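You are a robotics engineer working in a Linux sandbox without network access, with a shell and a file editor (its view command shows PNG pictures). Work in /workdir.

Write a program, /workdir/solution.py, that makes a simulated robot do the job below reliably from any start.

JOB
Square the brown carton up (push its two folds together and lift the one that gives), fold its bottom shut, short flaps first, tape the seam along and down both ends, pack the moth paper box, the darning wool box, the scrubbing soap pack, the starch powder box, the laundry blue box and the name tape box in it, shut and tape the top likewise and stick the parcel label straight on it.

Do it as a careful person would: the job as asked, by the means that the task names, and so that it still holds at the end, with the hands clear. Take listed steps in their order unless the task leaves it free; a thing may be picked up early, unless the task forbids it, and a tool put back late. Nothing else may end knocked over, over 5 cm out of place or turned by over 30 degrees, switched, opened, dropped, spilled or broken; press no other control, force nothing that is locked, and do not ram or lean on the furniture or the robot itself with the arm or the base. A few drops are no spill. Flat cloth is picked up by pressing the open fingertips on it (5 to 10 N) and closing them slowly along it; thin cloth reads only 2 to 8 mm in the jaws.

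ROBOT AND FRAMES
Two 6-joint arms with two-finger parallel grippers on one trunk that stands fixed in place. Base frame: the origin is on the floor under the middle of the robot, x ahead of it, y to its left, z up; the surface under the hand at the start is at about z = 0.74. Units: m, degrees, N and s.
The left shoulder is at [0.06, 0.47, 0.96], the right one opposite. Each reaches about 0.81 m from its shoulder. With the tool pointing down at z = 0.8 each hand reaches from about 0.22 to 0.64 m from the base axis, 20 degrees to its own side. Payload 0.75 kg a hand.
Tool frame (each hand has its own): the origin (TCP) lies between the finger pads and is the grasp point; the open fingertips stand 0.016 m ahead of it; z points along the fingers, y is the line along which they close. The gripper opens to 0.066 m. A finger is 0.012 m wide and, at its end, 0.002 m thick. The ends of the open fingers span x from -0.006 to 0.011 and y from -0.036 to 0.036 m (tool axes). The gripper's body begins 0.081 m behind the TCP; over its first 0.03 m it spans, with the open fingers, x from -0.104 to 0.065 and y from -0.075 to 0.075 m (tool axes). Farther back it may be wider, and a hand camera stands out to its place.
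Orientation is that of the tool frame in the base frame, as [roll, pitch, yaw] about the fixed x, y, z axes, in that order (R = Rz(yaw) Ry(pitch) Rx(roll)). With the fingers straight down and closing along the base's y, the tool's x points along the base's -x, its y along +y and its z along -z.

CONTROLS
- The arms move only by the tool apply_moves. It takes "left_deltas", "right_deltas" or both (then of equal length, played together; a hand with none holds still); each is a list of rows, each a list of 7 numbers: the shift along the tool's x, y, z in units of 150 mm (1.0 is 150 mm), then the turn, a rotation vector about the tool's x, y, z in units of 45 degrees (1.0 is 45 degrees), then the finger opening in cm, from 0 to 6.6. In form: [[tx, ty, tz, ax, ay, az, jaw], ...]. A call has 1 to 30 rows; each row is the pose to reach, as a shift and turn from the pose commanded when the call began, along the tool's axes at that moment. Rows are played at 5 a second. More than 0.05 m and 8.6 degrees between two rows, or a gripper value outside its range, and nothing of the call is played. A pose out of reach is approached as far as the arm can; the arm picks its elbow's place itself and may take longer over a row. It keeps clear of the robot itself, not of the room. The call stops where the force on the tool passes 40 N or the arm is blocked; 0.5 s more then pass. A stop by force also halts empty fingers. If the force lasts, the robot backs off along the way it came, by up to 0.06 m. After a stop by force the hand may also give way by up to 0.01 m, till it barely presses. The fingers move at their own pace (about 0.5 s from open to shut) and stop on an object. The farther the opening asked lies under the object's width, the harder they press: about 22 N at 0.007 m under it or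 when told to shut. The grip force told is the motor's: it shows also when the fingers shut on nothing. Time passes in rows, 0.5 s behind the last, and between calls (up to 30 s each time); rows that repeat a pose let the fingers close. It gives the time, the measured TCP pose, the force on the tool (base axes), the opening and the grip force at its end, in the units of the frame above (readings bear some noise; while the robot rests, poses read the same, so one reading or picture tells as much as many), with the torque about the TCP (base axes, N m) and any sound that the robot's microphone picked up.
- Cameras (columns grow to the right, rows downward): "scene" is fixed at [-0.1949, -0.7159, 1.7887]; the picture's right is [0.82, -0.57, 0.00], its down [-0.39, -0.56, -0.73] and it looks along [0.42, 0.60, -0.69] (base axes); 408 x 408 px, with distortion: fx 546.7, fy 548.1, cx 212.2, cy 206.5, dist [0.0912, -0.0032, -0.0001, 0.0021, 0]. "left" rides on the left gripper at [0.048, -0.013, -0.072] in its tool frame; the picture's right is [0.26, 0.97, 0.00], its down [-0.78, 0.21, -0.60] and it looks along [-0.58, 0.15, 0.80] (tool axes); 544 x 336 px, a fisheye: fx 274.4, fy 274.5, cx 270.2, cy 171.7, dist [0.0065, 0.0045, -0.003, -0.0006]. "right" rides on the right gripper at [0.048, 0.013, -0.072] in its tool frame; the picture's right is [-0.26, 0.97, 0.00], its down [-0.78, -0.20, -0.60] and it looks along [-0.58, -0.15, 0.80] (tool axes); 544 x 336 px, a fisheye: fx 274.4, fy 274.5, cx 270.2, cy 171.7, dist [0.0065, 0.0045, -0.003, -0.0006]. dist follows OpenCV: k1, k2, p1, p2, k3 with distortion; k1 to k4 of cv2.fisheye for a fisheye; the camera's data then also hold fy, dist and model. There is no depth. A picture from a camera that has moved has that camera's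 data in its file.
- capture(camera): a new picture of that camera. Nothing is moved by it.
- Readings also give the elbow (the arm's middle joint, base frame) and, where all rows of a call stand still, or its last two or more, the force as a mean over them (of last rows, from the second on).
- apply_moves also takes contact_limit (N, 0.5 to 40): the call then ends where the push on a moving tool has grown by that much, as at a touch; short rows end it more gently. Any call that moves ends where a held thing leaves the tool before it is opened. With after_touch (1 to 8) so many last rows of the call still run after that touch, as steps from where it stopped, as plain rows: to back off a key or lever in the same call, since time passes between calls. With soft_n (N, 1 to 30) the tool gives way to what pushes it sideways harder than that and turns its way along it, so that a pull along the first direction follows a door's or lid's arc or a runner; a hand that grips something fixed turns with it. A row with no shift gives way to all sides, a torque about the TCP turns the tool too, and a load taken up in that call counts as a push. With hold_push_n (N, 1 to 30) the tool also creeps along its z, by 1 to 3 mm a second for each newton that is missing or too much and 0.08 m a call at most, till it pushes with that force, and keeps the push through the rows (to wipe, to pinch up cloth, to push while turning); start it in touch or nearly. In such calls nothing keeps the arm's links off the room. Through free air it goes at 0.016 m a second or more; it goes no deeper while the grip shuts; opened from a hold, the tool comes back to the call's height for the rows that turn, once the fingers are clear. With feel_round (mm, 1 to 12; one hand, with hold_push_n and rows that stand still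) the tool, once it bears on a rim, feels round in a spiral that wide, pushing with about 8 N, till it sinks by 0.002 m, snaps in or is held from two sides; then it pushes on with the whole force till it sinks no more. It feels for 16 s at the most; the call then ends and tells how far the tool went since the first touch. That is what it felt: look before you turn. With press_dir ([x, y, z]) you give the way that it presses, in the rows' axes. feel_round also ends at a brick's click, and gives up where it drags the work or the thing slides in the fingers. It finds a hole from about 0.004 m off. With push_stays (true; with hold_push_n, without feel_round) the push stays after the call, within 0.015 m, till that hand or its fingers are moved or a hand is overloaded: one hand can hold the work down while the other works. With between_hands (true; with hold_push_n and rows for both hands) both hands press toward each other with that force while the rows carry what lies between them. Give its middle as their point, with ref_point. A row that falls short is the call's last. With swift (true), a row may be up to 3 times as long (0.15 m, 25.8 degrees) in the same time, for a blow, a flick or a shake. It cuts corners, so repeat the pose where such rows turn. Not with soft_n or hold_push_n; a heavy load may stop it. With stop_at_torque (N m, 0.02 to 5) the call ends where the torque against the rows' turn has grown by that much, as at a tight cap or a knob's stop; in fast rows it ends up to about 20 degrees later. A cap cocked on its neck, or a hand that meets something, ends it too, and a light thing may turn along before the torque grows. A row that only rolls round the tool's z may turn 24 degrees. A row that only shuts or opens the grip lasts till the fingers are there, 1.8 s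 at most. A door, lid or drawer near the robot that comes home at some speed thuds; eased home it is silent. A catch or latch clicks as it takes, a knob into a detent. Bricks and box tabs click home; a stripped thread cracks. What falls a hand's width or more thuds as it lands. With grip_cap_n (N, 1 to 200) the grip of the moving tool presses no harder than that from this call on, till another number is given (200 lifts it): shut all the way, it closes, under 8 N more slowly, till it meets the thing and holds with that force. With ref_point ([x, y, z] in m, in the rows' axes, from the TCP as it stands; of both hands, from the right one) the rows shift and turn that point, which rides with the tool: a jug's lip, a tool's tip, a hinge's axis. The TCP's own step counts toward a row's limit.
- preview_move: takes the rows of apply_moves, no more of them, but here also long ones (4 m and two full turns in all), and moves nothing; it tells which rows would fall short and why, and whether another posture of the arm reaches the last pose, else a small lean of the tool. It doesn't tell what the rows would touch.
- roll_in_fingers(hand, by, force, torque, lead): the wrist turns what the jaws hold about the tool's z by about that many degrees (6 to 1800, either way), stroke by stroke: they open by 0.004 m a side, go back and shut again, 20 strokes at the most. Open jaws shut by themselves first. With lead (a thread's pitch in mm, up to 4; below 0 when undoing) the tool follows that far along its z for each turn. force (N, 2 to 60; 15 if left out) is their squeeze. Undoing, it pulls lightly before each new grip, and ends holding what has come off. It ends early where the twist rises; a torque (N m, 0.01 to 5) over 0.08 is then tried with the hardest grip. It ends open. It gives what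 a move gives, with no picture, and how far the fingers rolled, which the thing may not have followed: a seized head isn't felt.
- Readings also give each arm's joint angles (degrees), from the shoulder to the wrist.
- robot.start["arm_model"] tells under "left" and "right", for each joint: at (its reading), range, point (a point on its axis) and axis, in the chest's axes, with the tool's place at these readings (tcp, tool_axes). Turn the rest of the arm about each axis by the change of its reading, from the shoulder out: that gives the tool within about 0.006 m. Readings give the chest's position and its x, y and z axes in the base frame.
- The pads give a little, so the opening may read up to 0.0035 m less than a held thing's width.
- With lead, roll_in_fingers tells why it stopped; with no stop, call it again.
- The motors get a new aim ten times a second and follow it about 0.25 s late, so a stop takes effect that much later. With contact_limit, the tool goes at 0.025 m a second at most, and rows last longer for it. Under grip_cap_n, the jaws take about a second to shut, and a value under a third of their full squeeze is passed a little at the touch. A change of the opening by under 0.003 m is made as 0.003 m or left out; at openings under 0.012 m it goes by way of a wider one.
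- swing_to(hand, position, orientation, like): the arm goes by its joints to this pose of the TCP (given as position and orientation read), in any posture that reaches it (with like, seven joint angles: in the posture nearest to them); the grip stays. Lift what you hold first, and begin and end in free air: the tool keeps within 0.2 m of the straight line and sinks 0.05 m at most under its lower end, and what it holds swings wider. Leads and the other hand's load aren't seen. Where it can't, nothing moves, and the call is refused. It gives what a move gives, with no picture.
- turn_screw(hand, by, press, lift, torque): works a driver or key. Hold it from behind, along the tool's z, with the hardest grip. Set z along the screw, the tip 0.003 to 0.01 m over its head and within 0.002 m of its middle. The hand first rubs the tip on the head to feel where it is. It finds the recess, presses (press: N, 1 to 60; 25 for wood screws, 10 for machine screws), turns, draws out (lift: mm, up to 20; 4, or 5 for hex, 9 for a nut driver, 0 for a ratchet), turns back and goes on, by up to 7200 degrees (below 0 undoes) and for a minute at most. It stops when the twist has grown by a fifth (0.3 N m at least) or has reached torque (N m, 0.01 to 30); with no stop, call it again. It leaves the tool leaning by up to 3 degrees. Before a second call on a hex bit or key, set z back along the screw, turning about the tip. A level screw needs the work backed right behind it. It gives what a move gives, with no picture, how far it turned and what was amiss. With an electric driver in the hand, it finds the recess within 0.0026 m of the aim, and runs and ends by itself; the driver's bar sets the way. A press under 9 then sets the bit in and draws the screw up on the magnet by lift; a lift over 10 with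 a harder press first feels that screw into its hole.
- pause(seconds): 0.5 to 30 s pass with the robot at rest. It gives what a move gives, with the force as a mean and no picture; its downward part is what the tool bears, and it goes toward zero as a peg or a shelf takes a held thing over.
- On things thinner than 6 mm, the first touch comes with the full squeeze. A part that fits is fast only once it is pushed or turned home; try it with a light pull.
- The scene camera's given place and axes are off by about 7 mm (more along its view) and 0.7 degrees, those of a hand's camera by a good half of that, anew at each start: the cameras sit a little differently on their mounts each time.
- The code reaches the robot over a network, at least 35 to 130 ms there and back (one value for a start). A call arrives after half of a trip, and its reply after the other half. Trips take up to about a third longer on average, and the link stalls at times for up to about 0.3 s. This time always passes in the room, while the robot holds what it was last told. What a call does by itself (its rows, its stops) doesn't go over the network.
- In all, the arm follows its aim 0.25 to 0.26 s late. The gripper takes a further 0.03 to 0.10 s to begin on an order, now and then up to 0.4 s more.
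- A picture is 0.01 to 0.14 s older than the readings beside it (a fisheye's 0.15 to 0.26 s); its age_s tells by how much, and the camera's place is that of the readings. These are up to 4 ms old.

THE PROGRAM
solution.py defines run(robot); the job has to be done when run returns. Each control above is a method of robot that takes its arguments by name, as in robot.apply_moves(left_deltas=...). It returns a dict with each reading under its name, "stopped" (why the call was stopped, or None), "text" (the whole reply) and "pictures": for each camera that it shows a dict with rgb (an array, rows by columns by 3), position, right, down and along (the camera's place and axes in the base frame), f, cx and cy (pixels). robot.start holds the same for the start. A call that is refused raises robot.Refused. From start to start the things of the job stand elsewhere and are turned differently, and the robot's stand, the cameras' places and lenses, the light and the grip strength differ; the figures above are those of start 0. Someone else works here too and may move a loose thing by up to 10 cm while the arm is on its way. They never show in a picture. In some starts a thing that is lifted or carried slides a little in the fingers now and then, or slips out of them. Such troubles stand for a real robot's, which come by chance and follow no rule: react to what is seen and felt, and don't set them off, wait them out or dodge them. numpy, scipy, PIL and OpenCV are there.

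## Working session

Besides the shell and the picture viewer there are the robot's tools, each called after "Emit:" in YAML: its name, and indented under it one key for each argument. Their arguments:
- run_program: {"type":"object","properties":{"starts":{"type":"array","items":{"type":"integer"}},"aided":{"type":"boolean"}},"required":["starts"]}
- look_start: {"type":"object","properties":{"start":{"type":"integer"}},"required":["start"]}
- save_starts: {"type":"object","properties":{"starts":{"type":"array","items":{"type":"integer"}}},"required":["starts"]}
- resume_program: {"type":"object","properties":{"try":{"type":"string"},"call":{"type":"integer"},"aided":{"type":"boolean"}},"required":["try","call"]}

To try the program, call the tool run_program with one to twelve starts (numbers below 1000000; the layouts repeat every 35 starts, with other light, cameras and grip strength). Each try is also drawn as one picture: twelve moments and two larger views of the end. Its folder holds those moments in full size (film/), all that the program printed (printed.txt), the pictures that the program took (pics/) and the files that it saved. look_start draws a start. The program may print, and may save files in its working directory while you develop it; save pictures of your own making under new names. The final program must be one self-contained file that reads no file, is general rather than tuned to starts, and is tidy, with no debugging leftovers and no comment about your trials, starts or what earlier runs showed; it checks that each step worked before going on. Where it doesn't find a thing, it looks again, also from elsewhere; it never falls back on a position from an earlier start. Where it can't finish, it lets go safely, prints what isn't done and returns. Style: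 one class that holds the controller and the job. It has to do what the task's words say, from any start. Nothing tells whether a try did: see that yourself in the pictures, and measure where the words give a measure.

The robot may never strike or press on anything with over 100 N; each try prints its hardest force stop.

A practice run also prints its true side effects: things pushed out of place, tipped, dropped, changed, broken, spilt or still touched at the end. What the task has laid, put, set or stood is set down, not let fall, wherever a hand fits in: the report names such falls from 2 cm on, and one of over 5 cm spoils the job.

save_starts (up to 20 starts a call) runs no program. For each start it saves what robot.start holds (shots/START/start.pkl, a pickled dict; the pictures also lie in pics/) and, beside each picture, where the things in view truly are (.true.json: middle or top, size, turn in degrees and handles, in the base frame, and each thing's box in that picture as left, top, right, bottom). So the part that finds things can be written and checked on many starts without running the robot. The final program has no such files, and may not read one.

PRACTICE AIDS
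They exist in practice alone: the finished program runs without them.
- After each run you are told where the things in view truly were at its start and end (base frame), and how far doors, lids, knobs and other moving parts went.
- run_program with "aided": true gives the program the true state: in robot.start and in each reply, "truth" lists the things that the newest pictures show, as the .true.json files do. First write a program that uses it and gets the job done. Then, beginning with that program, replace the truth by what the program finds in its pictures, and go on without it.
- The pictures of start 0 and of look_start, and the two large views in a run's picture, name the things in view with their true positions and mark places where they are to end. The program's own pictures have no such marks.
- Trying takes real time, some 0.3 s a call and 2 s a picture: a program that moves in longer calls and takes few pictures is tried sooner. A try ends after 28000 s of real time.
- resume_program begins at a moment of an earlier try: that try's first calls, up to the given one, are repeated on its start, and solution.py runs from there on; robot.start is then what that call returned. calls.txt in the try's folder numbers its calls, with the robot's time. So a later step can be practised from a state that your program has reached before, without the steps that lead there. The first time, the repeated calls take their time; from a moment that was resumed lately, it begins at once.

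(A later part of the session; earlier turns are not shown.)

```bash
cd /workdir; cat src/50_sight.py src/60_job.py
```

```text
    # ------------------------------------------------------------ seeing

    def capture(self, hand):
        picture = self.call("capture", camera=hand)["pictures"][hand]
        return place(view_of(hand, self.reading(hand), picture), self.arm[hand].fault)

    def viewpoints(self, hand, target, distance, slants, turns, rolls):
        """Joint angles from which a hand's camera sees the target above the fingers."""
        eye, mount = self.cameras[hand]
        home = heading(SHOULDER[hand] - target)
        for slant, turned, roll in itertools.product(slants, turns, rolls):
            look = rz(home + turned) @ ry(slant) @ axes(-UP, X) @ rz(roll)
            R = look @ rx(-10) @ mount.T
            easy, q = posture(hand, [aim(target - distance * look[:, 2], R, eye)])
            if easy > 0.6 and q[4] > 0 and self.room(hand, q)[1:].min() > 0.03:
                yield q

    def view_from(self, hand, q):
        self.arm[hand].jaw = 6.6
        self.travel(**{hand: q})
        return self.capture(hand)

    def look(self, hand, target, distance=0.38, slants=(15, 30, 45), turns=(0, -25, 25), rolls=range(0, 360, 45)):
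        """A view of the target from the posture that is nearest."""
        options = (list(self.viewpoints(hand, target, distance, slants, turns, rolls))
                   or list(self.viewpoints(hand, target, distance + 0.06, (10, 30, 50), (0, -40, 40), range(0, 360, 45))))
        if not options:
            raise Failed(f"the {hand} camera has no view of {np.round(target, 2)}")
        return self.view_from(hand, min(options, key=lambda q: sweep(q - self.arm[hand].q)))

    def tour(self, hand, target, count=7):
        """Views of the target from postures that differ as much as they can."""
        options = list(self.viewpoints(hand, target, 0.37, (5, 25, 42), (-70, -35, 0, 35, 70), range(0, 360, 30)))
        chosen = [self.arm[hand].q]
        for _ in range(count):
            chosen.append(max(options, key=lambda q: min(np.linalg.norm((q - other) * JOINT_SWEEP) for other in chosen)))
        chosen, views = chosen[1:], []
        while chosen:
            chosen.sort(key=lambda q: sweep(q - self.arm[hand].q))
            views.append(self.view_from(hand, chosen.pop(0)))
        return views

    def calibrate(self):
        """Find the flat carton, and from many views of it how far each arm is from its readings."""
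        flat = resting(carton_plates(LYING, self.carton.wall, self.carton.flaps))
        for attempt in range(3):
            views = [self.look(hand, vec(0.44, y, TABLE), 0.42, (10 + 10 * attempt, 30), (0,))
                     for hand, y in zip(HANDS, (0.15, -0.05))]
            cells = largest(chart(views, "carton") > 0.4)
            if len(cells) < 1500:
                continue
            for hand in HANDS:
                self.withdraw(OTHER[hand])
                views += self.tour(hand, cells.mean(axis=0))
            middle, size, angle = cv2.minAreaRect(np.float32(largest(chart(views, "carton") > 0.5)[:, :2]))
            yaw = wrap(angle + 90 * (size[0] > size[1]), 180) - 90

            def shape(x):
                for view in views:
                    place(view, x[3:].reshape(2, 12)[HANDS.index(view.hand)])
                return set_down(flat, *x[:3])

            _, x = fit(views, "carton", shape, [vec(*middle, yaw, *np.zeros(24))], vec(0.03, 0.03, 10, *FAULT_SPREAD, *FAULT_SPREAD))
            if np.median([agreement([view], "carton", shape(x)) for view in views]) > 0.8 and min(
                    agreement([view], "carton", shape(x)) for view in views) > 0.55:
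                for hand, fault in zip(HANDS, x[3:].reshape(2, 12)):
                    self.arm[hand].fault, self.arm[hand].q = fault, self.arm[hand].q + fault[:6]
                    self.arm[hand].p, self.arm[hand].R = forward(hand, self.arm[hand].q)
                self.expect(pose=x[:3])
                return views
        raise Failed("the flat carton was not found")

    def survey(self):
        """Find the things, the board, the free part of the table and a place on it to work at."""
        views = self.calibrate()
        for hand, x, y in (("right", 0.42, -0.5), ("right", 0.55, -0.35), ("left", 0.42, 0.55), ("left", 0.55, 0.35)):
            views.append(self.look(hand, vec(x, y, TABLE), 0.42, (10, 25), (0,)))
        carton = self.blocks["carton"].distances(MAP.reshape(-1, 3)).reshape(MAP.shape[:2]) < 0
        self.free = chart(views, "table") > 0.3
        middle = np.abs(MAP[0, :, 1]) < 0.5
        edge = MAP[np.argmax((self.free & ~carton)[:, middle].sum(axis=1) > 0.6 * (~carton)[:, middle].sum(axis=1)), 0, 0]
        self.free = shrunk(grown(self.free | carton, 5), 5) & (MAP[..., 0] > edge)
        self.bench = vec(max(0.38, edge + 0.07), 0.015, -86)
        white = (chart(views, "white") > 0.3) & ~self.free & (MAP[..., 0] > 0.6)
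        board = largest(cv2.morphologyEx(np.uint8(grown(white, 3)), cv2.MORPH_OPEN, np.ones((3, 50), np.uint8)) > 0)
        if len(board):
            foot = board[board[:, 0] < board[:, 0].min() + 0.03]
            low, high = foot.min(axis=0), foot.max(axis=0)
            self.blocks["board"] = Block(vec(low[0] + 0.15, (low[1] + high[1]) / 2), 0, (0.3, high[1] - low[1]), BOARD_TOP)
        for name in (GUN, LABEL, *ITEMS):
            if not self.accept(name, recognise(views, name)):
                self.seek(name)
        self.blocks["table"] = self.blocks["table"]._replace(top=TABLE)
        self.gun_home = self.blocks[GUN]

    def accept(self, name, block):
        """Note where a thing was seen, unless it was mistaken for a part of another."""
        if block is None or name in ITEMS and any(self.blocks[other].distances(block.centre[None])[0] < -0.02
                                                  for other in (GUN, "board") if other in self.blocks):
            return False
        self.blocks[name] = block
        if name == LABEL:
            self.blocks["feeder"] = block._replace(centre=block.centre + 0.0256 * rz(block.yaw)[:, 0], size=(0.118, 0.12))
        return True

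    def seek(self, name):
        """Look for a thing, first where it was and then all over the table."""
        known = self.blocks.get(name)
        near = known.centre if known else vec(0.45, 0.4 if name in ITEMS else -0.4, TABLE)
        others = [vec(x, y, TABLE) for x in (0.38, 0.58) for y in (-0.55, -0.33, -0.11, 0.11, 0.33, 0.55)]
        for index, target in enumerate([near, near] + sorted(others, key=lambda other: np.linalg.norm(other - near))):
            view = self.look(HANDS[int(target[1] < 0)], target, rolls=range(index % 2 * 90, 360, 180))
            if self.accept(name, recognise([view], name, known)):
                return
        raise Failed(f"the {name} was not found")

    def expect(self, **state):
        """Note the state of the carton."""
        carton = self.carton
        vars(carton).update(state)
        corners = resting(carton_plates(carton.attitude, carton.wall, carton.flaps)).reshape(-1, 3)
        self.blocks["carton"] = Block(vec(*carton.pose[:2], TABLE), carton.pose[2], 2 * np.abs(corners[:, :2]).max(axis=0),
                                      TABLE + corners[:, 2].max())

    def see_carton(self, walls=()):
        """Measure the carton's place and the angles of its walls and of the flaps that are up; gives the views."""
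        carton = self.carton
        guesses = [carton.flaps] + [carton.seen] * bool(np.abs(carton.flaps - carton.seen).max() > 15)
        for attempt in range(3):
            middle = vec(*carton.pose[:2], (TABLE + self.blocks["carton"].top) / 2)
            views = [self.look(hand, middle, 0.4 + 0.02 * attempt, (25, 40), ((0, -25, 25), (-40,), (40,))[attempt])
                     for hand in HANDS]
            poses = [carton.pose] + [(*spot, carton.pose[2] + turned) for turned in (0, -35, 35)
                                     for spot in spots(views, "carton", middle[2] - TABLE, len(views))]
            starts = [(*pose, wall) for pose in poses for wall in (carton.wall, *walls)]
            score, pose, wall, flaps = max((measure_carton(views, carton.attitude, starts, flaps) for flaps in guesses),
                                           key=lambda option: option[0])
            if score > 0.8:
                self.expect(pose=pose, wall=wall, flaps=flaps, seen=flaps.copy())
                return views
        raise Failed("the carton is not as it should be")

    # ------------------------------------------------------------ taking and putting down

    def obstacles(self, *ignored):
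        return [block for name, block in self.blocks.items() if name not in ignored]

    def attempt(self, step, *arguments):
        """Do a step; after a mishap clear the hands. Tells whether it worked."""
        try:
            step(*arguments)
            return True
        except Failed as trouble:
            print(f"Mishap: {trouble}.")
            if step != self.let_go:
                self.insist(self.let_go)
            return False

    def insist(self, step, *arguments, tries=5):
        if not any(self.attempt(step, *arguments) for _ in range(tries - 1)):
            step(*arguments)

    def let_go(self):
        """Stop pressing, lift the hands and put back what they hold."""
        for hand, arm in self.arm.items():
            self.rest(hand)
            if arm.p[2] < TABLE + 0.25:
                self.shift(hand, 0.08 * UP - 0.03 * arm.R[:, 2] * (1, 1, 0), step=0.015)
        for hand, arm in self.arm.items():
            if arm.put_back and self.width(hand) > 0.012:
                arm.put_back()
            arm.held, arm.load, arm.put_back = NOTHING, None, None

    def confirm(self, name, hand):
        """Measure a thing from where the hand is; it has to be about where it was planned for."""
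        before = self.blocks[name]
        if not self.accept(name, recognise([self.capture(hand)], name, before)):
            self.seek(name)
        block = self.blocks[name]
        if np.linalg.norm(block.centre - before.centre) > 0.025 or abs(wrap(block.yaw - before.yaw)) > 12 or block.size != before.size:
            raise Failed(f"the {name} has moved")
        return block

    def take(self, name, hand, grip, width, force):
        self.withdraw(OTHER[hand])
        self.travel(**{hand: [point._replace(jaw=6.6) for point in way_in(grip, self.blocks[name].pose)]})
        _, above, there = way_in(grip, self.confirm(name, hand).pose)
        self.go(hand, above)
        self.settle(hand)
        if self.go(hand, there, step=0.005, contact_limit=12):
            raise Failed(f"the fingers met something beside the {name}")
        self.settle(hand)
        self.grip(hand, 0, 8, grip_cap_n=force)
        if abs(self.width(hand) - width) > 0.006:
            self.grip(hand, grip.jaw)
            raise Failed(f"the {name} was not gripped")

    def check_hold(self, hand, name):
        if self.width(hand) < 0.012:
            raise Failed(f"the {name} slipped out")

    def release(self, hand, jaw):
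        self.grip(hand, jaw)
        arm = self.arm[hand]
        arm.held, arm.load, arm.put_back = NOTHING, None, None

    def lower(self, hand, point):
        """Set down what a hand holds, at this waypoint or where it meets something before it."""
        self.settle(hand)
        self.go(hand, point._replace(jaw=None), step=0.005, contact_limit=7)

    def take_item(self, name, hand, grip):
        self.take(name, hand, grip, self.blocks[name].size[1], 10)
        block, arm = self.blocks[name], self.arm[hand]
        height = block.top - TABLE
        arm.held = (cuboid((*block.size, height), UP * height / 2) - grip.p) @ grip.R
        arm.put_back = lambda: self.put_item(name, hand, grip, block)
        self.shift(hand, 0.1 * UP, step=0.02)
        self.check_hold(hand, name)

    def put_item(self, name, hand, grip, block):
        high, _, there = path = way_in(grip._replace(jaw=0), block.pose)
        self.travel(**{hand: path})
        self.go(hand, [path[1], raised(there, 0.012)])
        self.check_hold(hand, name)
        self.lower(hand, raised(there, -0.002))
        self.release(hand, grip.jaw)
        self.go(hand, [raised(there, 0.035, grip.jaw), raised(high, 0, grip.jaw)])
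        self.blocks[name] = block

    def take_gun(self):
        self.take(GUN, "right", GUN_GRIP, 0.021, 200)
        block, arm = self.blocks[GUN], self.arm["right"]
        arm.load = 3.5, 0.085 * GUN_IN_TOOL[:, 0]
        arm.held = vec((0.2, 0, 0), (0.2, -0.04, 0), (0.1, 0.07, 0), (0.1, -0.045, 0), (-0.1, 0, 0)) @ GUN_IN_TOOL.T
        arm.put_back = lambda: self.put_gun(block)
        if not self.shift("right", 0.05 * UP, step=0.006):
            self.shift("right", 0.16 * UP, step=0.012)
        self.check_hold("right", GUN)

    def put_gun(self, block):
        path = gun_way_down(block.pose)
        self.travel(right=path)
        self.go("right", path[1])
        self.check_hold("right", GUN)
        self.settle("right")
        self.go("right", path[2:], step=0.01)
        self.release("right", GUN_GRIP.jaw)
        self.shift("right", 0.12 * UP)
        self.blocks[GUN] = block

    # ------------------------------------------------------------ making room

    def in_the_way(self, block):
        """Whether a block stands where the carton or the hands at it will pass, or before an item that is hard to reach."""
        carton, bench = self.carton, self.bench
        places = [Block(bench, bench[2], (0.36, 0.34), TABLE), Block(bench, bench[2], (0.54, 0.12), TABLE)]
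        if carton.attitude == LYING and carton.wall < 45:
            middle, yaw = vec(*carton.pose[:2], 0), self.squaring_yaw()
            if yaw != carton.pose[2]:
                places += [Block(middle, between, (0.5, 0.29), TABLE) for between in np.linspace(carton.pose[2], yaw, 4)]
            squared = vec(*(middle - 0.02 * rz(yaw)[:, 0])[:2], yaw)
            places.append(Block(middle - 0.025 * rz(yaw)[:, 1], yaw, (0.43 + 2.6 * (block.top - TABLE), 0.09), TABLE))
            places += [Block(pose, pose[2], (0.29, 0.3), TABLE) for pose in np.linspace(squared, bench, 5)]
        for far in (self.blocks[name] for name in self.stranded if self.blocks[name].size != block.size):
            inward = unit((SHOULDER["left"] - far.centre) * (1, 1, 0))
            places.append(Block(far.centre + 0.09 * inward, heading(inward), (0.18, 0.12), TABLE))
        return any(block.gap(place) < 0 for place in places)

    def vacant(self, block, ignored, margin):
        """Whether a block would stand on the free table, away from all things and from where the carton needs room."""
        points = block.footprint()
        cells = np.rint((points[:, :2] - MAP[0, 0, :2]) / 0.005).astype(int)
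        return ((cells >= 0).all() and (cells < MAP.shape[:2]).all() and self.free[tuple(cells.T)].mean() > 0.9
                and all(other.distances(points).min() > margin for other in self.obstacles("table", ignored))
                and not self.in_the_way(block))

    def packing_choice(self, name, block):
        """The merit, hand and grip with which an item is best taken to be packed."""
        blocks = self.obstacles(name, "carton") + [Block(self.bench, self.bench[2], (0.27, 0.29), TABLE + 0.19)]
        grips = [(hand, packing_grip(hand, name, block, flip)) for hand in HANDS for flip in (0, 180)]
        return max(((merit(hand, way_in(grip, block.pose), blocks), hand, grip) for hand, grip in grips),
                   key=lambda option: option[0])

    def plan_move(self, name):
        """A hand, a grip and a place for an item from which it is easy to pack; None if there are none."""
        block, blocks = self.blocks[name], self.obstacles(name)
        grips = [(merit(hand, way_in(grip, block.pose), blocks) - abs(lean) / 200 + 5 * offset, hand, grip)
                 for hand in HANDS for lean in range(-45, 61, 15) for offset in (0, -0.02) for flip in (0, 180)
                 for grip in [item_grip(block, lean, offset, flip)]]
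        grips = [option[1:] for option in sorted(grips, key=lambda option: -option[0])[:4] if option[0] > 0]
        places = [vec(x, y, TABLE) for x in np.arange(0.3, 0.67, 0.03) for y in np.arange(-0.66, 0.7, 0.03)]
        places.sort(key=lambda place: np.linalg.norm(place - vec(0.45, np.copysign(0.42, place[1]), TABLE)) + (place[1] < 0))
        for margin, (hand, grip), place in itertools.product((0.05, 0.03), grips, places):
            for turned in (0, -30, 30, -60, 60, 90, -90) if np.linalg.norm(place - SHOULDER[hand]) < 0.7 else ():
                there = block._replace(centre=place, yaw=heading(place - SHOULDER[hand]) + turned - heading(-grip.R[:, 0]))
                if (self.vacant(there, name, margin) and merit(hand, way_in(grip, there.pose), blocks) > 0.7
                        and self.packing_choice(name, there)[0] > 0.8):
                    return hand, grip, there
        return None

    def plan_rake(self, name):
        """A hand, a side, a lean and a length for pulling an item toward the hand's shoulder; None if there are none."""
        block, blocks = self.blocks[name], self.obstacles(name)
        for lean, hand in itertools.product((15, 22, 29, 36, 43, 50), HANDS):
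            away = (block.centre - SHOULDER[hand]) * (1, 1, 0)
            outward = unit(away) @ rz(block.yaw)[:, 1]
            side, pull = np.sign(outward), np.clip((np.linalg.norm(away) - 0.565) / max(abs(outward), 0.5), 0.03, 0.13)
            swept = block._replace(centre=block.centre - side * pull / 2 * rz(block.yaw)[:, 1], size=np.add(block.size, (0, pull)))
            if (merit(hand, rake_way(block, side, lean, pull), blocks) > 0.2
                    and all(swept.gap(other) > 0 for other in self.obstacles(name, "table", *ITEMS))):
                return hand, side, lean, pull
        return None

    def rake(self, name, hand, side, lean, pull):
        self.look(hand, self.blocks[name].centre, 0.3)
        block = self.confirm(name, hand)
        path = rake_way(block, side, lean, pull)
        self.travel(**{hand: path})
        self.go(hand, path[1])
        self.settle(hand)
        if not self.go(hand, path[2], step=0.005, contact_limit=10):
            self.go(hand, path[3], step=0.006, contact_limit=18)
        self.shift(hand, path[4].p - path[3].p)
        self.blocks[name] = block._replace(centre=block.centre - side * pull * rz(block.yaw)[:, 1])
        self.seek(name)

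    def ready(self, name):
        block = self.blocks[name]
        return not self.in_the_way(block) and self.packing_choice(name, block)[0] > 0.4

    def improve(self, name):
        """Move an item to a better place, or pull it nearer; tells whether there was a way to."""
        plan = self.plan_move(name)
        if plan:
            self.take_item(name, *plan[:2])
            self.put_item(name, *plan)
            return True
        plan = self.plan_rake(name)
        if plan:
            self.rake(name, *plan)
        return bool(plan)

    def park_gun(self):
        """Move the gun to the nearest place that is out of the way."""
        gun, blocks = self.blocks[GUN], self.obstacles(GUN)
        options = [gun._replace(centre=vec(x, y, TABLE), yaw=yaw) for x in np.arange(0.3, 0.7, 0.03)
                   for y in np.arange(-0.75, -0.2, 0.03) for yaw in range(-105, 76, 15)]
        options.sort(key=lambda there: np.linalg.norm(there.centre - gun.centre) + abs(there.yaw - gun.yaw) / 600)
        for margin, there in itertools.product((0.03, 0.015), options):
            if self.vacant(there, GUN, margin) and merit("right", gun_way_down(there.pose), blocks) > 0.5:
                self.take_gun()
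                self.put_gun(there)
                return
        raise Failed("there is no room for the tape gun")

    def make_room(self):
        """Move aside what is in the carton's way, and bring near what could not be packed from where it is."""
        if self.in_the_way(self.blocks[GUN]):
            self.park_gun()
        for _ in range(18):
            names = sorted((name for name in ITEMS if name in self.blocks and not self.ready(name)),
                           key=lambda name: np.linalg.norm(self.blocks[name].centre - SHOULDER["left"]))
            self.stranded &= set(names)
            if not any(map(self.improve, names)):
                far = {name for name in names if self.packing_choice(name, self.blocks[name])[0] < 0}
                if far <= self.stranded:
                    return
                self.stranded |= far
```

```bash
cd /workdir; cat src/62_square.py src/64_seal.py
```

```text
    # ------------------------------------------------------------ squaring and turning the carton

    def at_carton(self, path, hand="left"):
        x, y, yaw = self.carton.pose
        return placed(path, x, y, yaw + 180 * HANDS.index(hand))

    def squaring_yaw(self):
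        """The direction in which the flat carton has to lie for both hands to reach its folds."""
        yaw = self.carton.pose[2]
        return yaw if -110 < yaw < -68 else np.clip(yaw, -98, -80)

    def twist_flat(self):
        """Turn the flat carton where it lies, by pushing its folds at opposite corners."""
        (x, y, start), goal = self.carton.pose, self.squaring_yaw()
        heights = np.full(2, TABLE)

        def stage(yaw, gap, up):
            reach = rz(yaw) @ vec(-(LONG + SHORT) / 2 - gap, np.copysign(0.1, start - goal), 0)
            return fold_aims(yaw, vec(x, y, heights[0] + up) + reach, vec(x, y, heights[1] + up) - reach, (-10, -10))

        self.travel(*pair([stage(start, 0.015, 0.1), stage(start, 0.015, 0), stage(goal, 0, 0)]))
        self.move(*stage(start, 0.015, 0.02))
        self.settle(*HANDS)
        for index, hand in enumerate(HANDS):
            self.touch(hand, -0.035 * UP)
            heights[index] = self.point(hand, TIP_EDGE)[2]
        self.move(*stage(start, 0.015, 0.003))
        self.settle(*HANDS)
        self.move(*pair(stage(yaw, 0, 0.003) for yaw in np.linspace(start, goal, 6)), step=0.006)
        self.move(*pair([stage(goal, 0.012, 0.01), stage(goal, 0.012, 0.1)]))
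        self.expect(pose=vec(x, y, goal))

    def left_fold(self):
        x, y, yaw = self.carton.pose
        return vec(x, y, TABLE) - (LONG + SHORT * cosd(self.carton.wall)) / 2 * rz(yaw)[:, 0]

    def plant(self):
        """Set the left fingertips on the table below them; gives their place."""
        self.settle(*HANDS)
        self.touch("left", -0.035 * UP)
        place = self.point("left", TIP_EDGE)
        self.go("left", Aim(push=-3 * UP))
        return place

    def span(self):
        return np.linalg.norm(self.point("left", TIP_EDGE) - self.point("right", TIP_EDGE))

    def prise(self, height):
        """Push the folds of the flat carton together and lift the right one, so that it stays a little open."""
        start, yaw = self.carton.wall, self.carton.pose[2]
        along, far, _ = rz(yaw).T
        fold, fingers = self.left_fold() - 0.03 * far, partial(fold_aims, yaw)

        def rise(angle):
            return SHORT * (along * cosd(angle) + UP * sind(angle))

        left, right = fold - 0.008 * along, fold + (LONG + 0.01) * along + rise(start - 2)
        self.travel(*pair(fingers(left + up * UP, right + up * UP) for up in (0.1, 0.02)))
        self.move(*fingers(left + 0.02 * UP, right + 0.025 * UP))
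        left = self.plant()
        if start < 6:
            self.touch("right", -0.05 * UP)
            right[2] = self.point("right", TIP_EDGE)[2] + height
            self.shift("right", 0.008 * UP)
        self.go("right", [fingers(left, right - k * along)[1] for k in (0, 0.005)], step=0.004)
        self.settle("right")
        self.go("right", fingers(left, right - 0.022 * along, push=3 * along)[1], step=0.004)
        right[:2] = self.point("right", TIP_EDGE)[:2]
        self.move(Aim(push=13 * along - 3 * UP), fingers(left, right, push=(22 if start < 12 else 5) * along)[1])
        span, slide = self.span(), ZERO

        def stage(angle, force, leans=(0, 0), share=0.0, up=0.006):
            tip, offset = right - 0.005 * along + rise(max(angle, start)) - rise(start), share * slide
            return fingers(left + up * UP + offset, tip + offset, leans, force * unit(tip - left))

        def swing(*stages):
            self.move(*pair(stage(*values) for values in stages), step=0.008, swivel=3)

        for leans in ((0, 0), (-10, -10), (8, -10), (8, 8), (-10, 8), (0, 0)) if start < 12 else ():
            swing((start + 12, 22, leans, 0, 0.005))
            if span - self.span() > 0.002:
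                break
        swing((24, 12), (35, 7, (0, 0), 0, 0.008))
        if start > 12 or span - self.span() > 0.008:
            slide = vec(*self.bench[:2], TABLE) - LONG / 2 * along - self.left_fold()
            slide += max(0, 0.08 - slide @ along) * along
            swing((55, 4, (8, -8), 0.5, 0.012), (72, 3, (18, -12), 1, 0.012), (88, 3, (25, -12), 1, 0.012))
            self.call("pause", seconds=2)
            swing((70, 2, (18, -12), 1, 0.012), (50, 2, (8, -8), 1, 0.01), (32, 1, (0, -4), 1, 0.008))
            self.expect(pose=self.carton.pose + (*(slide - 0.01 * along)[:2], 0), wall=max(start, 22))
        swing((self.carton.wall - 8, 0, (0, 0), 1))
        self.move(*([Aim(self.arm[hand].p + SIDE[hand] * 0.015 * along + up * UP) for up in (0.005, 0.12)] for hand in HANDS))

    def overbend(self, seconds):
        """Raise the right fold till the carton leans to the left, and hold it there so that the creases set."""
        start, yaw = self.carton.wall, self.carton.pose[2]
        along, fold = rz(yaw)[:, 0], self.left_fold()

        def fork(angles, force=1.0):
            return placed([fork_aim(angle, force) for angle in angles], *fold[:2], yaw)

        stop = fold_aims(yaw, fold - 0.01 * along, ZERO, (27, 0))[0]
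        first = fork([start], 0)[0]
        beside = first._replace(p=first.p + 0.045 * along + 0.003 * UP)
        self.travel([raised(stop, 0.1), stop], [raised(beside, 0.08), beside, *fork([93, 137])])
        self.move(raised(stop, 0.02), beside)
        fold = self.plant()
        if self.go("right", fork(np.linspace(start, 93, 8)), step=0.008):
            raise Failed("the carton does not give")
        self.go("left", [Aim(self.arm["left"].p - back * along + up * UP, push=ZERO) for back, up in ((0.03, 0.02), (0.12, 0.16))])
        if self.now["right_wrist_force"][2] < 3:
            raise Failed("the carton slid away")
        self.go("right", fork(np.linspace(93, 137, 8)), step=0.01)
        self.call("pause", seconds=seconds)
        self.go("right", fork(range(130, 89, -8), 0.2), step=0.012)
        self.shift("right", 0.03 * along + 0.06 * UP, 5.0, ZERO)
        self.expect(pose=vec(*(fold + (LONG / 2 + CARD) * along)[:2], yaw), wall=90)

    def square(self):
        heights, seconds = itertools.cycle((0.002, 0.004, 0.0, 0.006, 0.001, 0.003)), 6
        for _ in range(9):
            self.see_carton(walls=(2, 20, 45, 70, 90))
            if self.carton.wall > 84:
                return
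            if self.carton.wall > 12 and self.left_fold()[1] < self.bench[1] + LONG / 2 + 0.04:
                self.overbend(seconds)
                seconds = min(30, 2 * seconds)
                continue
            self.make_room()
            if self.carton.wall < 6 and self.squaring_yaw() != self.carton.pose[2]:
                self.twist_flat()
            else:
                self.prise(next(heights))
        raise Failed("the carton does not stay square")

    def handle(self, attitude, roll, hold):
        """Squeeze the carton between the hands, turn it to an attitude and set it down at the work place."""
        carton = self.carton
        start, first = carton.pose.copy(), carton.attitude
        start[2] = self.bench[2] + wrap(start[2] - self.bench[2], 180)

        def stage(share, up=0.0, gap=0.0, force=0.0):
            now = first + share * (attitude - first)
            height = up - carton_plates(now, 90, carton.flaps)[..., 2].min()
            return [placed(squeeze_aim(hand, now, roll, hold, height, gap, force), *(start + share * (self.bench - start)))
                    for hand in HANDS]

        lift = 0.015 if attitude != first else 0.005
        carrying = [stage(share, lift, 0, 13) for share in np.linspace(0, 1, 10)]
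        self.travel(*pair([stage(0, 0.08, 0.04), stage(0, 0, 0.02), *carrying]))
        self.move(*stage(0, 0, 0.02))
        self.settle(*HANDS)
        self.move(*pair([stage(0), stage(0, force=13)]), step=0.008)
        self.move(*pair(carrying), step=0.015)
        self.move(*stage(1, force=13), step=0.005)
        self.move(*pair([stage(1), stage(1, 0, 0.03)]), step=0.01)
        self.move(*stage(1, 0.1, 0.05))
        self.expect(pose=self.bench.copy(), attitude=attitude, wall=90)

    def centre_carton(self):
        """See the carton, and bring it back to the work place if it has strayed; gives the views."""
        for _ in range(3):
            views = self.see_carton()
            off = self.carton.pose - self.bench
            if np.linalg.norm(off[:2]) < 0.025 and off[0] < 0.018 and abs(wrap(off[2], 180)) < 8:
                return views
            inverted = self.carton.attitude == INVERTED
            self.handle(self.carton.attitude, 90 if inverted else -90, ZERO if inverted else 0.028 * Y)
        raise Failed("the carton does not stay at the work place")

    def invert(self):
        self.handle(INVERTED, 90, 0.05 * UP)

    def set_upright(self):
        if self.carton.attitude == INVERTED:
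            self.centre_carton()
            self.handle(LYING, 90, 0.05 * UP)
        self.see_carton()
        self.handle(UPRIGHT, -90, vec(0, 0.03, 0.05))

    def spin(self):
        """Turn the carton end for end where it stands, in two quarter turns between two fingertips."""
        height = self.rim() - 0.03
        for distance, lever, start in ((SHORT / 2 + 0.0055, 0.09, wrap(self.carton.pose[2] + 90, 180)), (LONG / 2 + 0.0055, 0.06, 0)):
            def stage(azimuth, gap=0.0, up=0.0):
                return placed(couple_aims(azimuth, distance + gap + 0.008 * cosd(azimuth), lever, height + up), *self.carton.pose[:2], 0)

            path = [stage(start, 0.02, 0.06), stage(start, 0.02), *map(stage, np.linspace(start, 92, 10)),
                    stage(92, 0.02), stage(92, 0.03, 0.06)]
            self.travel(*pair(path))
            self.move(*path[1])
            self.settle(*HANDS)
            self.move(*pair(path[2:-2]), step=0.012)
            self.move(*pair(path[-2:]))
            self.expect(pose=vec(*self.carton.pose[:2], 0 if lever > 0.07 else self.bench[2]))

    # ------------------------------------------------------------ flaps and tape

    def rim(self):
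        """The height above the table of the long flaps' creases at the end that is up."""
        return HEIGHT + (FLAP if self.carton.attitude == INVERTED else CARD / 2)

    def upper_flaps(self):
        return self.carton.flaps[int(self.carton.attitude == UPRIGHT)]

    def flap(self, hand, long):
        """Which of the flaps that are up a hand works on."""
        left = hand == "left"
        return 2 * (left != (self.carton.attitude == UPRIGHT)) if long else 1 + 2 * left

    def bend(self, long, ways, goals, seconds):
        """Bend a flap with each hand that has a goal, hold it so that the crease sets, and let it spring back."""
        flaps = self.upper_flaps()
        ways = {hand: self.at_carton(ways(flaps[self.flap(hand, long)], goal), hand) for hand, goal in goals.items()}
        self.travel(**{hand: there for hand, (there, _) in ways.items()})
        stopped = self.move(**{hand: there[1] for hand, (there, _) in ways.items()})
        self.settle(*ways)
        if stopped or self.move(**{hand: there[2:] for hand, (there, _) in ways.items()}, step=0.012):
            raise Failed("a flap does not give")
        self.call("pause", seconds=seconds)
        self.move(**{hand: back for hand, (_, back) in ways.items()}, step=0.015)
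        for hand, goal in goals.items():
            flaps[self.flap(hand, long)] = 0.635 * (goal - 6) if goal > 0 else 0.47 * goal
        self.expect()

    def flare(self):
        """Bend the long flaps outward, so that the hand fits in between them."""
        def at(angle, force=0.0, gap=0.0):
            return long_flap_aim(self.rim(), angle, -1, force, gap)

        def ways(start, goal):
            return ([raised(at(start, gap=0.015), 0.06), at(start, gap=0.015),
                     *(at(angle, 6 * (angle != start)) for angle in np.linspace(start, goal, 7))],
                    [*map(at, np.linspace(goal + 10, -10, 6)), raised(at(-10), 0.06)])

        self.bend(True, ways, dict.fromkeys(HANDS, -56), 1)

    def fold_short_flaps(self):
        """In the packed carton the flaps go only as far down as the items let them."""
        def at(angle, radius=0.06, force=0.0):
            return short_flap_aim(self.rim() - CARD, angle, radius, force)

        def ways(start, goal):
            return ([raised(at(start - 25, 0.07), 0.06), at(start - 25, 0.07),
                     *(at(angle, force=4.5 * (angle > start)) for angle in np.linspace(start, goal, 11))],
                    [*map(at, np.linspace(goal - 15, 0.5 * goal, 5)), at(20, 0.13)])

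        self.bend(False, ways, dict(zip(HANDS, (142, 104) if self.carton.attitude == UPRIGHT else (148, 148))), 22)

    def fold_long_flaps(self, hands=HANDS):
        def at(angle, force=0.0, gap=0.0):
            return long_flap_aim(self.rim(), angle, 1, force, gap, -52 - self.carton.pose[2])

        def ways(start, goal):
            return ([raised(at(start, gap=0.018), 0.06), at(start, gap=0.018),
                     *(at(angle, 6 * (angle > start)) for angle in np.linspace(start, goal, 11))],
                    [*map(at, range(80, 29, -10)), raised(at(30), 0.06)])

        self.bend(True, ways, dict.fromkeys(hands, 90), 12)
        self.upper_flaps()[SHORT_FLAPS] = 88

    def fold_over(self):
        """The right hand holds its short flap down, and the left one folds a long flap over it."""
        start = self.upper_flaps()[self.flap("right", False)]
        path = [holding_aim(self.rim() - CARD, angle, 4 * (angle > start)) for angle in (start - 25, start, 80, 96)]
        path = self.at_carton([raised(path[0], 0.06), *path], "right")
        self.travel(right=path)
        self.go("right", path[1])
        self.settle("right")
        self.go("right", path[2:], step=0.008)
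        self.fold_long_flaps(["left"])
        self.go("right", [Aim(path[-1].p - 0.09 * path[-1].R[:, 2], push=ZERO), raised(path[0], 0.03)])

    def pin(self):
        """Press both long flaps shut with the left hand's open fingers, near the left end."""
        def at(up, force=0.0):
            return aim(vec(-0.07, 0, self.rim() + CARD / 2 + up), leaning(45), TIP, 6.6, -force * UP)

        self.travel(left=self.at_carton([at(0.085), at(0)]))
        self.settle("left")
        self.go("left", self.at_carton([at(0), at(0, 22)]), step=0.008)
        self.upper_flaps()[LONG_FLAPS] = 90
        self.expect()

    def lay_tape(self):
        """Roll tape up the right end and along the seam to past its middle, and cut it by lifting the gun."""
        def at(x, z, slope=105, push=ZERO):
            return self.at_carton(roller_aim(x, self.rim() + CARD / 2 + z, slope, push))

        over = [at(0.122, 0.012, push=-4 * X), at(0.122, 0.03), at(0.095, 0.03), at(0.095, 0.01, push=-5 * UP),
                at(0.05, 0.008, 110, -5 * UP), at(-0.02, 0.008, 115, -5 * UP)]
        self.travel(right=[at(0.17, 0.06), at(0.15, -0.048), *over])
        for x in (0.126, 0.12, 0.132):
            self.check_hold("right", GUN)
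            self.go("right", at(0.15, -0.048))
            self.settle("right")
            self.heard = []
            self.go("right", [at(0.14, -0.048), at(x, -0.048, push=-6 * X)], step=0.006)
            self.go("right", at(x, -0.006, push=-6 * X), step=0.005)
            if "rip" in " ".join(self.heard):
                break
            self.go("right", at(0.15, -0.006))
        self.go("right", over, step=0.006)
        self.go("right", at(-0.02, 0.17, 115), step=0.012)
        self.go("right", at(0.2, 0.17, 110))

    def taped(self):
        """Whether tape shows on the right end and along the right half of the seam."""
        top, pose = self.rim() + CARD / 2, self.carton.pose
        wall = [(LONG / 2 + CARD, 0, top - down) for down in np.linspace(0.01, 0.035, 6)]
        seam = [(x, 0, top) for x in np.linspace(-0.005, 0.11, 16)]
        view = self.look("right", set_down([vec(0.08, 0, top)], *pose)[0], 0.3, (45, 55), (0, 20, 40))
        for line in (wall, seam):
            points = set_down([np.add(line, y * Y) for y in (-0.009, 0.009, -0.055, 0.055)], *pose)
            saturation, seen = shows(view, "saturation", points)
            if not seen[2:].any() or np.mean(seen[:2] & (saturation[:2] > np.median(saturation[2:][seen[2:]]) + 0.1)) < 0.85:
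                return False
        return True

    def tape_half(self):
        self.centre_carton()
        self.take_gun()
        place = self.blocks[GUN]
        self.pin()
        self.lay_tape()
        self.shift("left", 0.1 * UP, push=ZERO)
        self.put_gun(place)
        self.see_carton()
        if not self.taped():
            raise Failed("the tape is not all there")

    def tape(self):
        """Tape the seam with two strips that overlap in its middle, each from one end of the carton."""
        self.insist(self.tape_half)
        self.spin()
        self.insist(self.tape_half)
        self.upper_flaps()[:] = 90

    def spread_flaps(self):
        """Leave the carton at the work place with its long flaps leaning outward; gives the last views."""
        for _ in range(4):
            views = self.centre_carton()
            if self.upper_flaps()[LONG_FLAPS].max() < -12:
                return views
            self.flare()
        raise Failed("the long flaps do not stay apart")

    def fold_flaps(self):
        """Fold the flaps that are up, the short ones first."""
        for _ in range(7):
            self.centre_carton()
            short, long = self.upper_flaps()[SHORT_FLAPS], self.upper_flaps()[LONG_FLAPS]
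            if short.min() < 40:
                self.flare() if long.max() > -12 else self.fold_short_flaps()
            elif long.min() > 35:
                return
            elif self.carton.attitude == UPRIGHT and long.max() < 35:
                self.fold_over()
            else:
                self.fold_long_flaps()
        raise Failed("the flaps do not stay folded")
```

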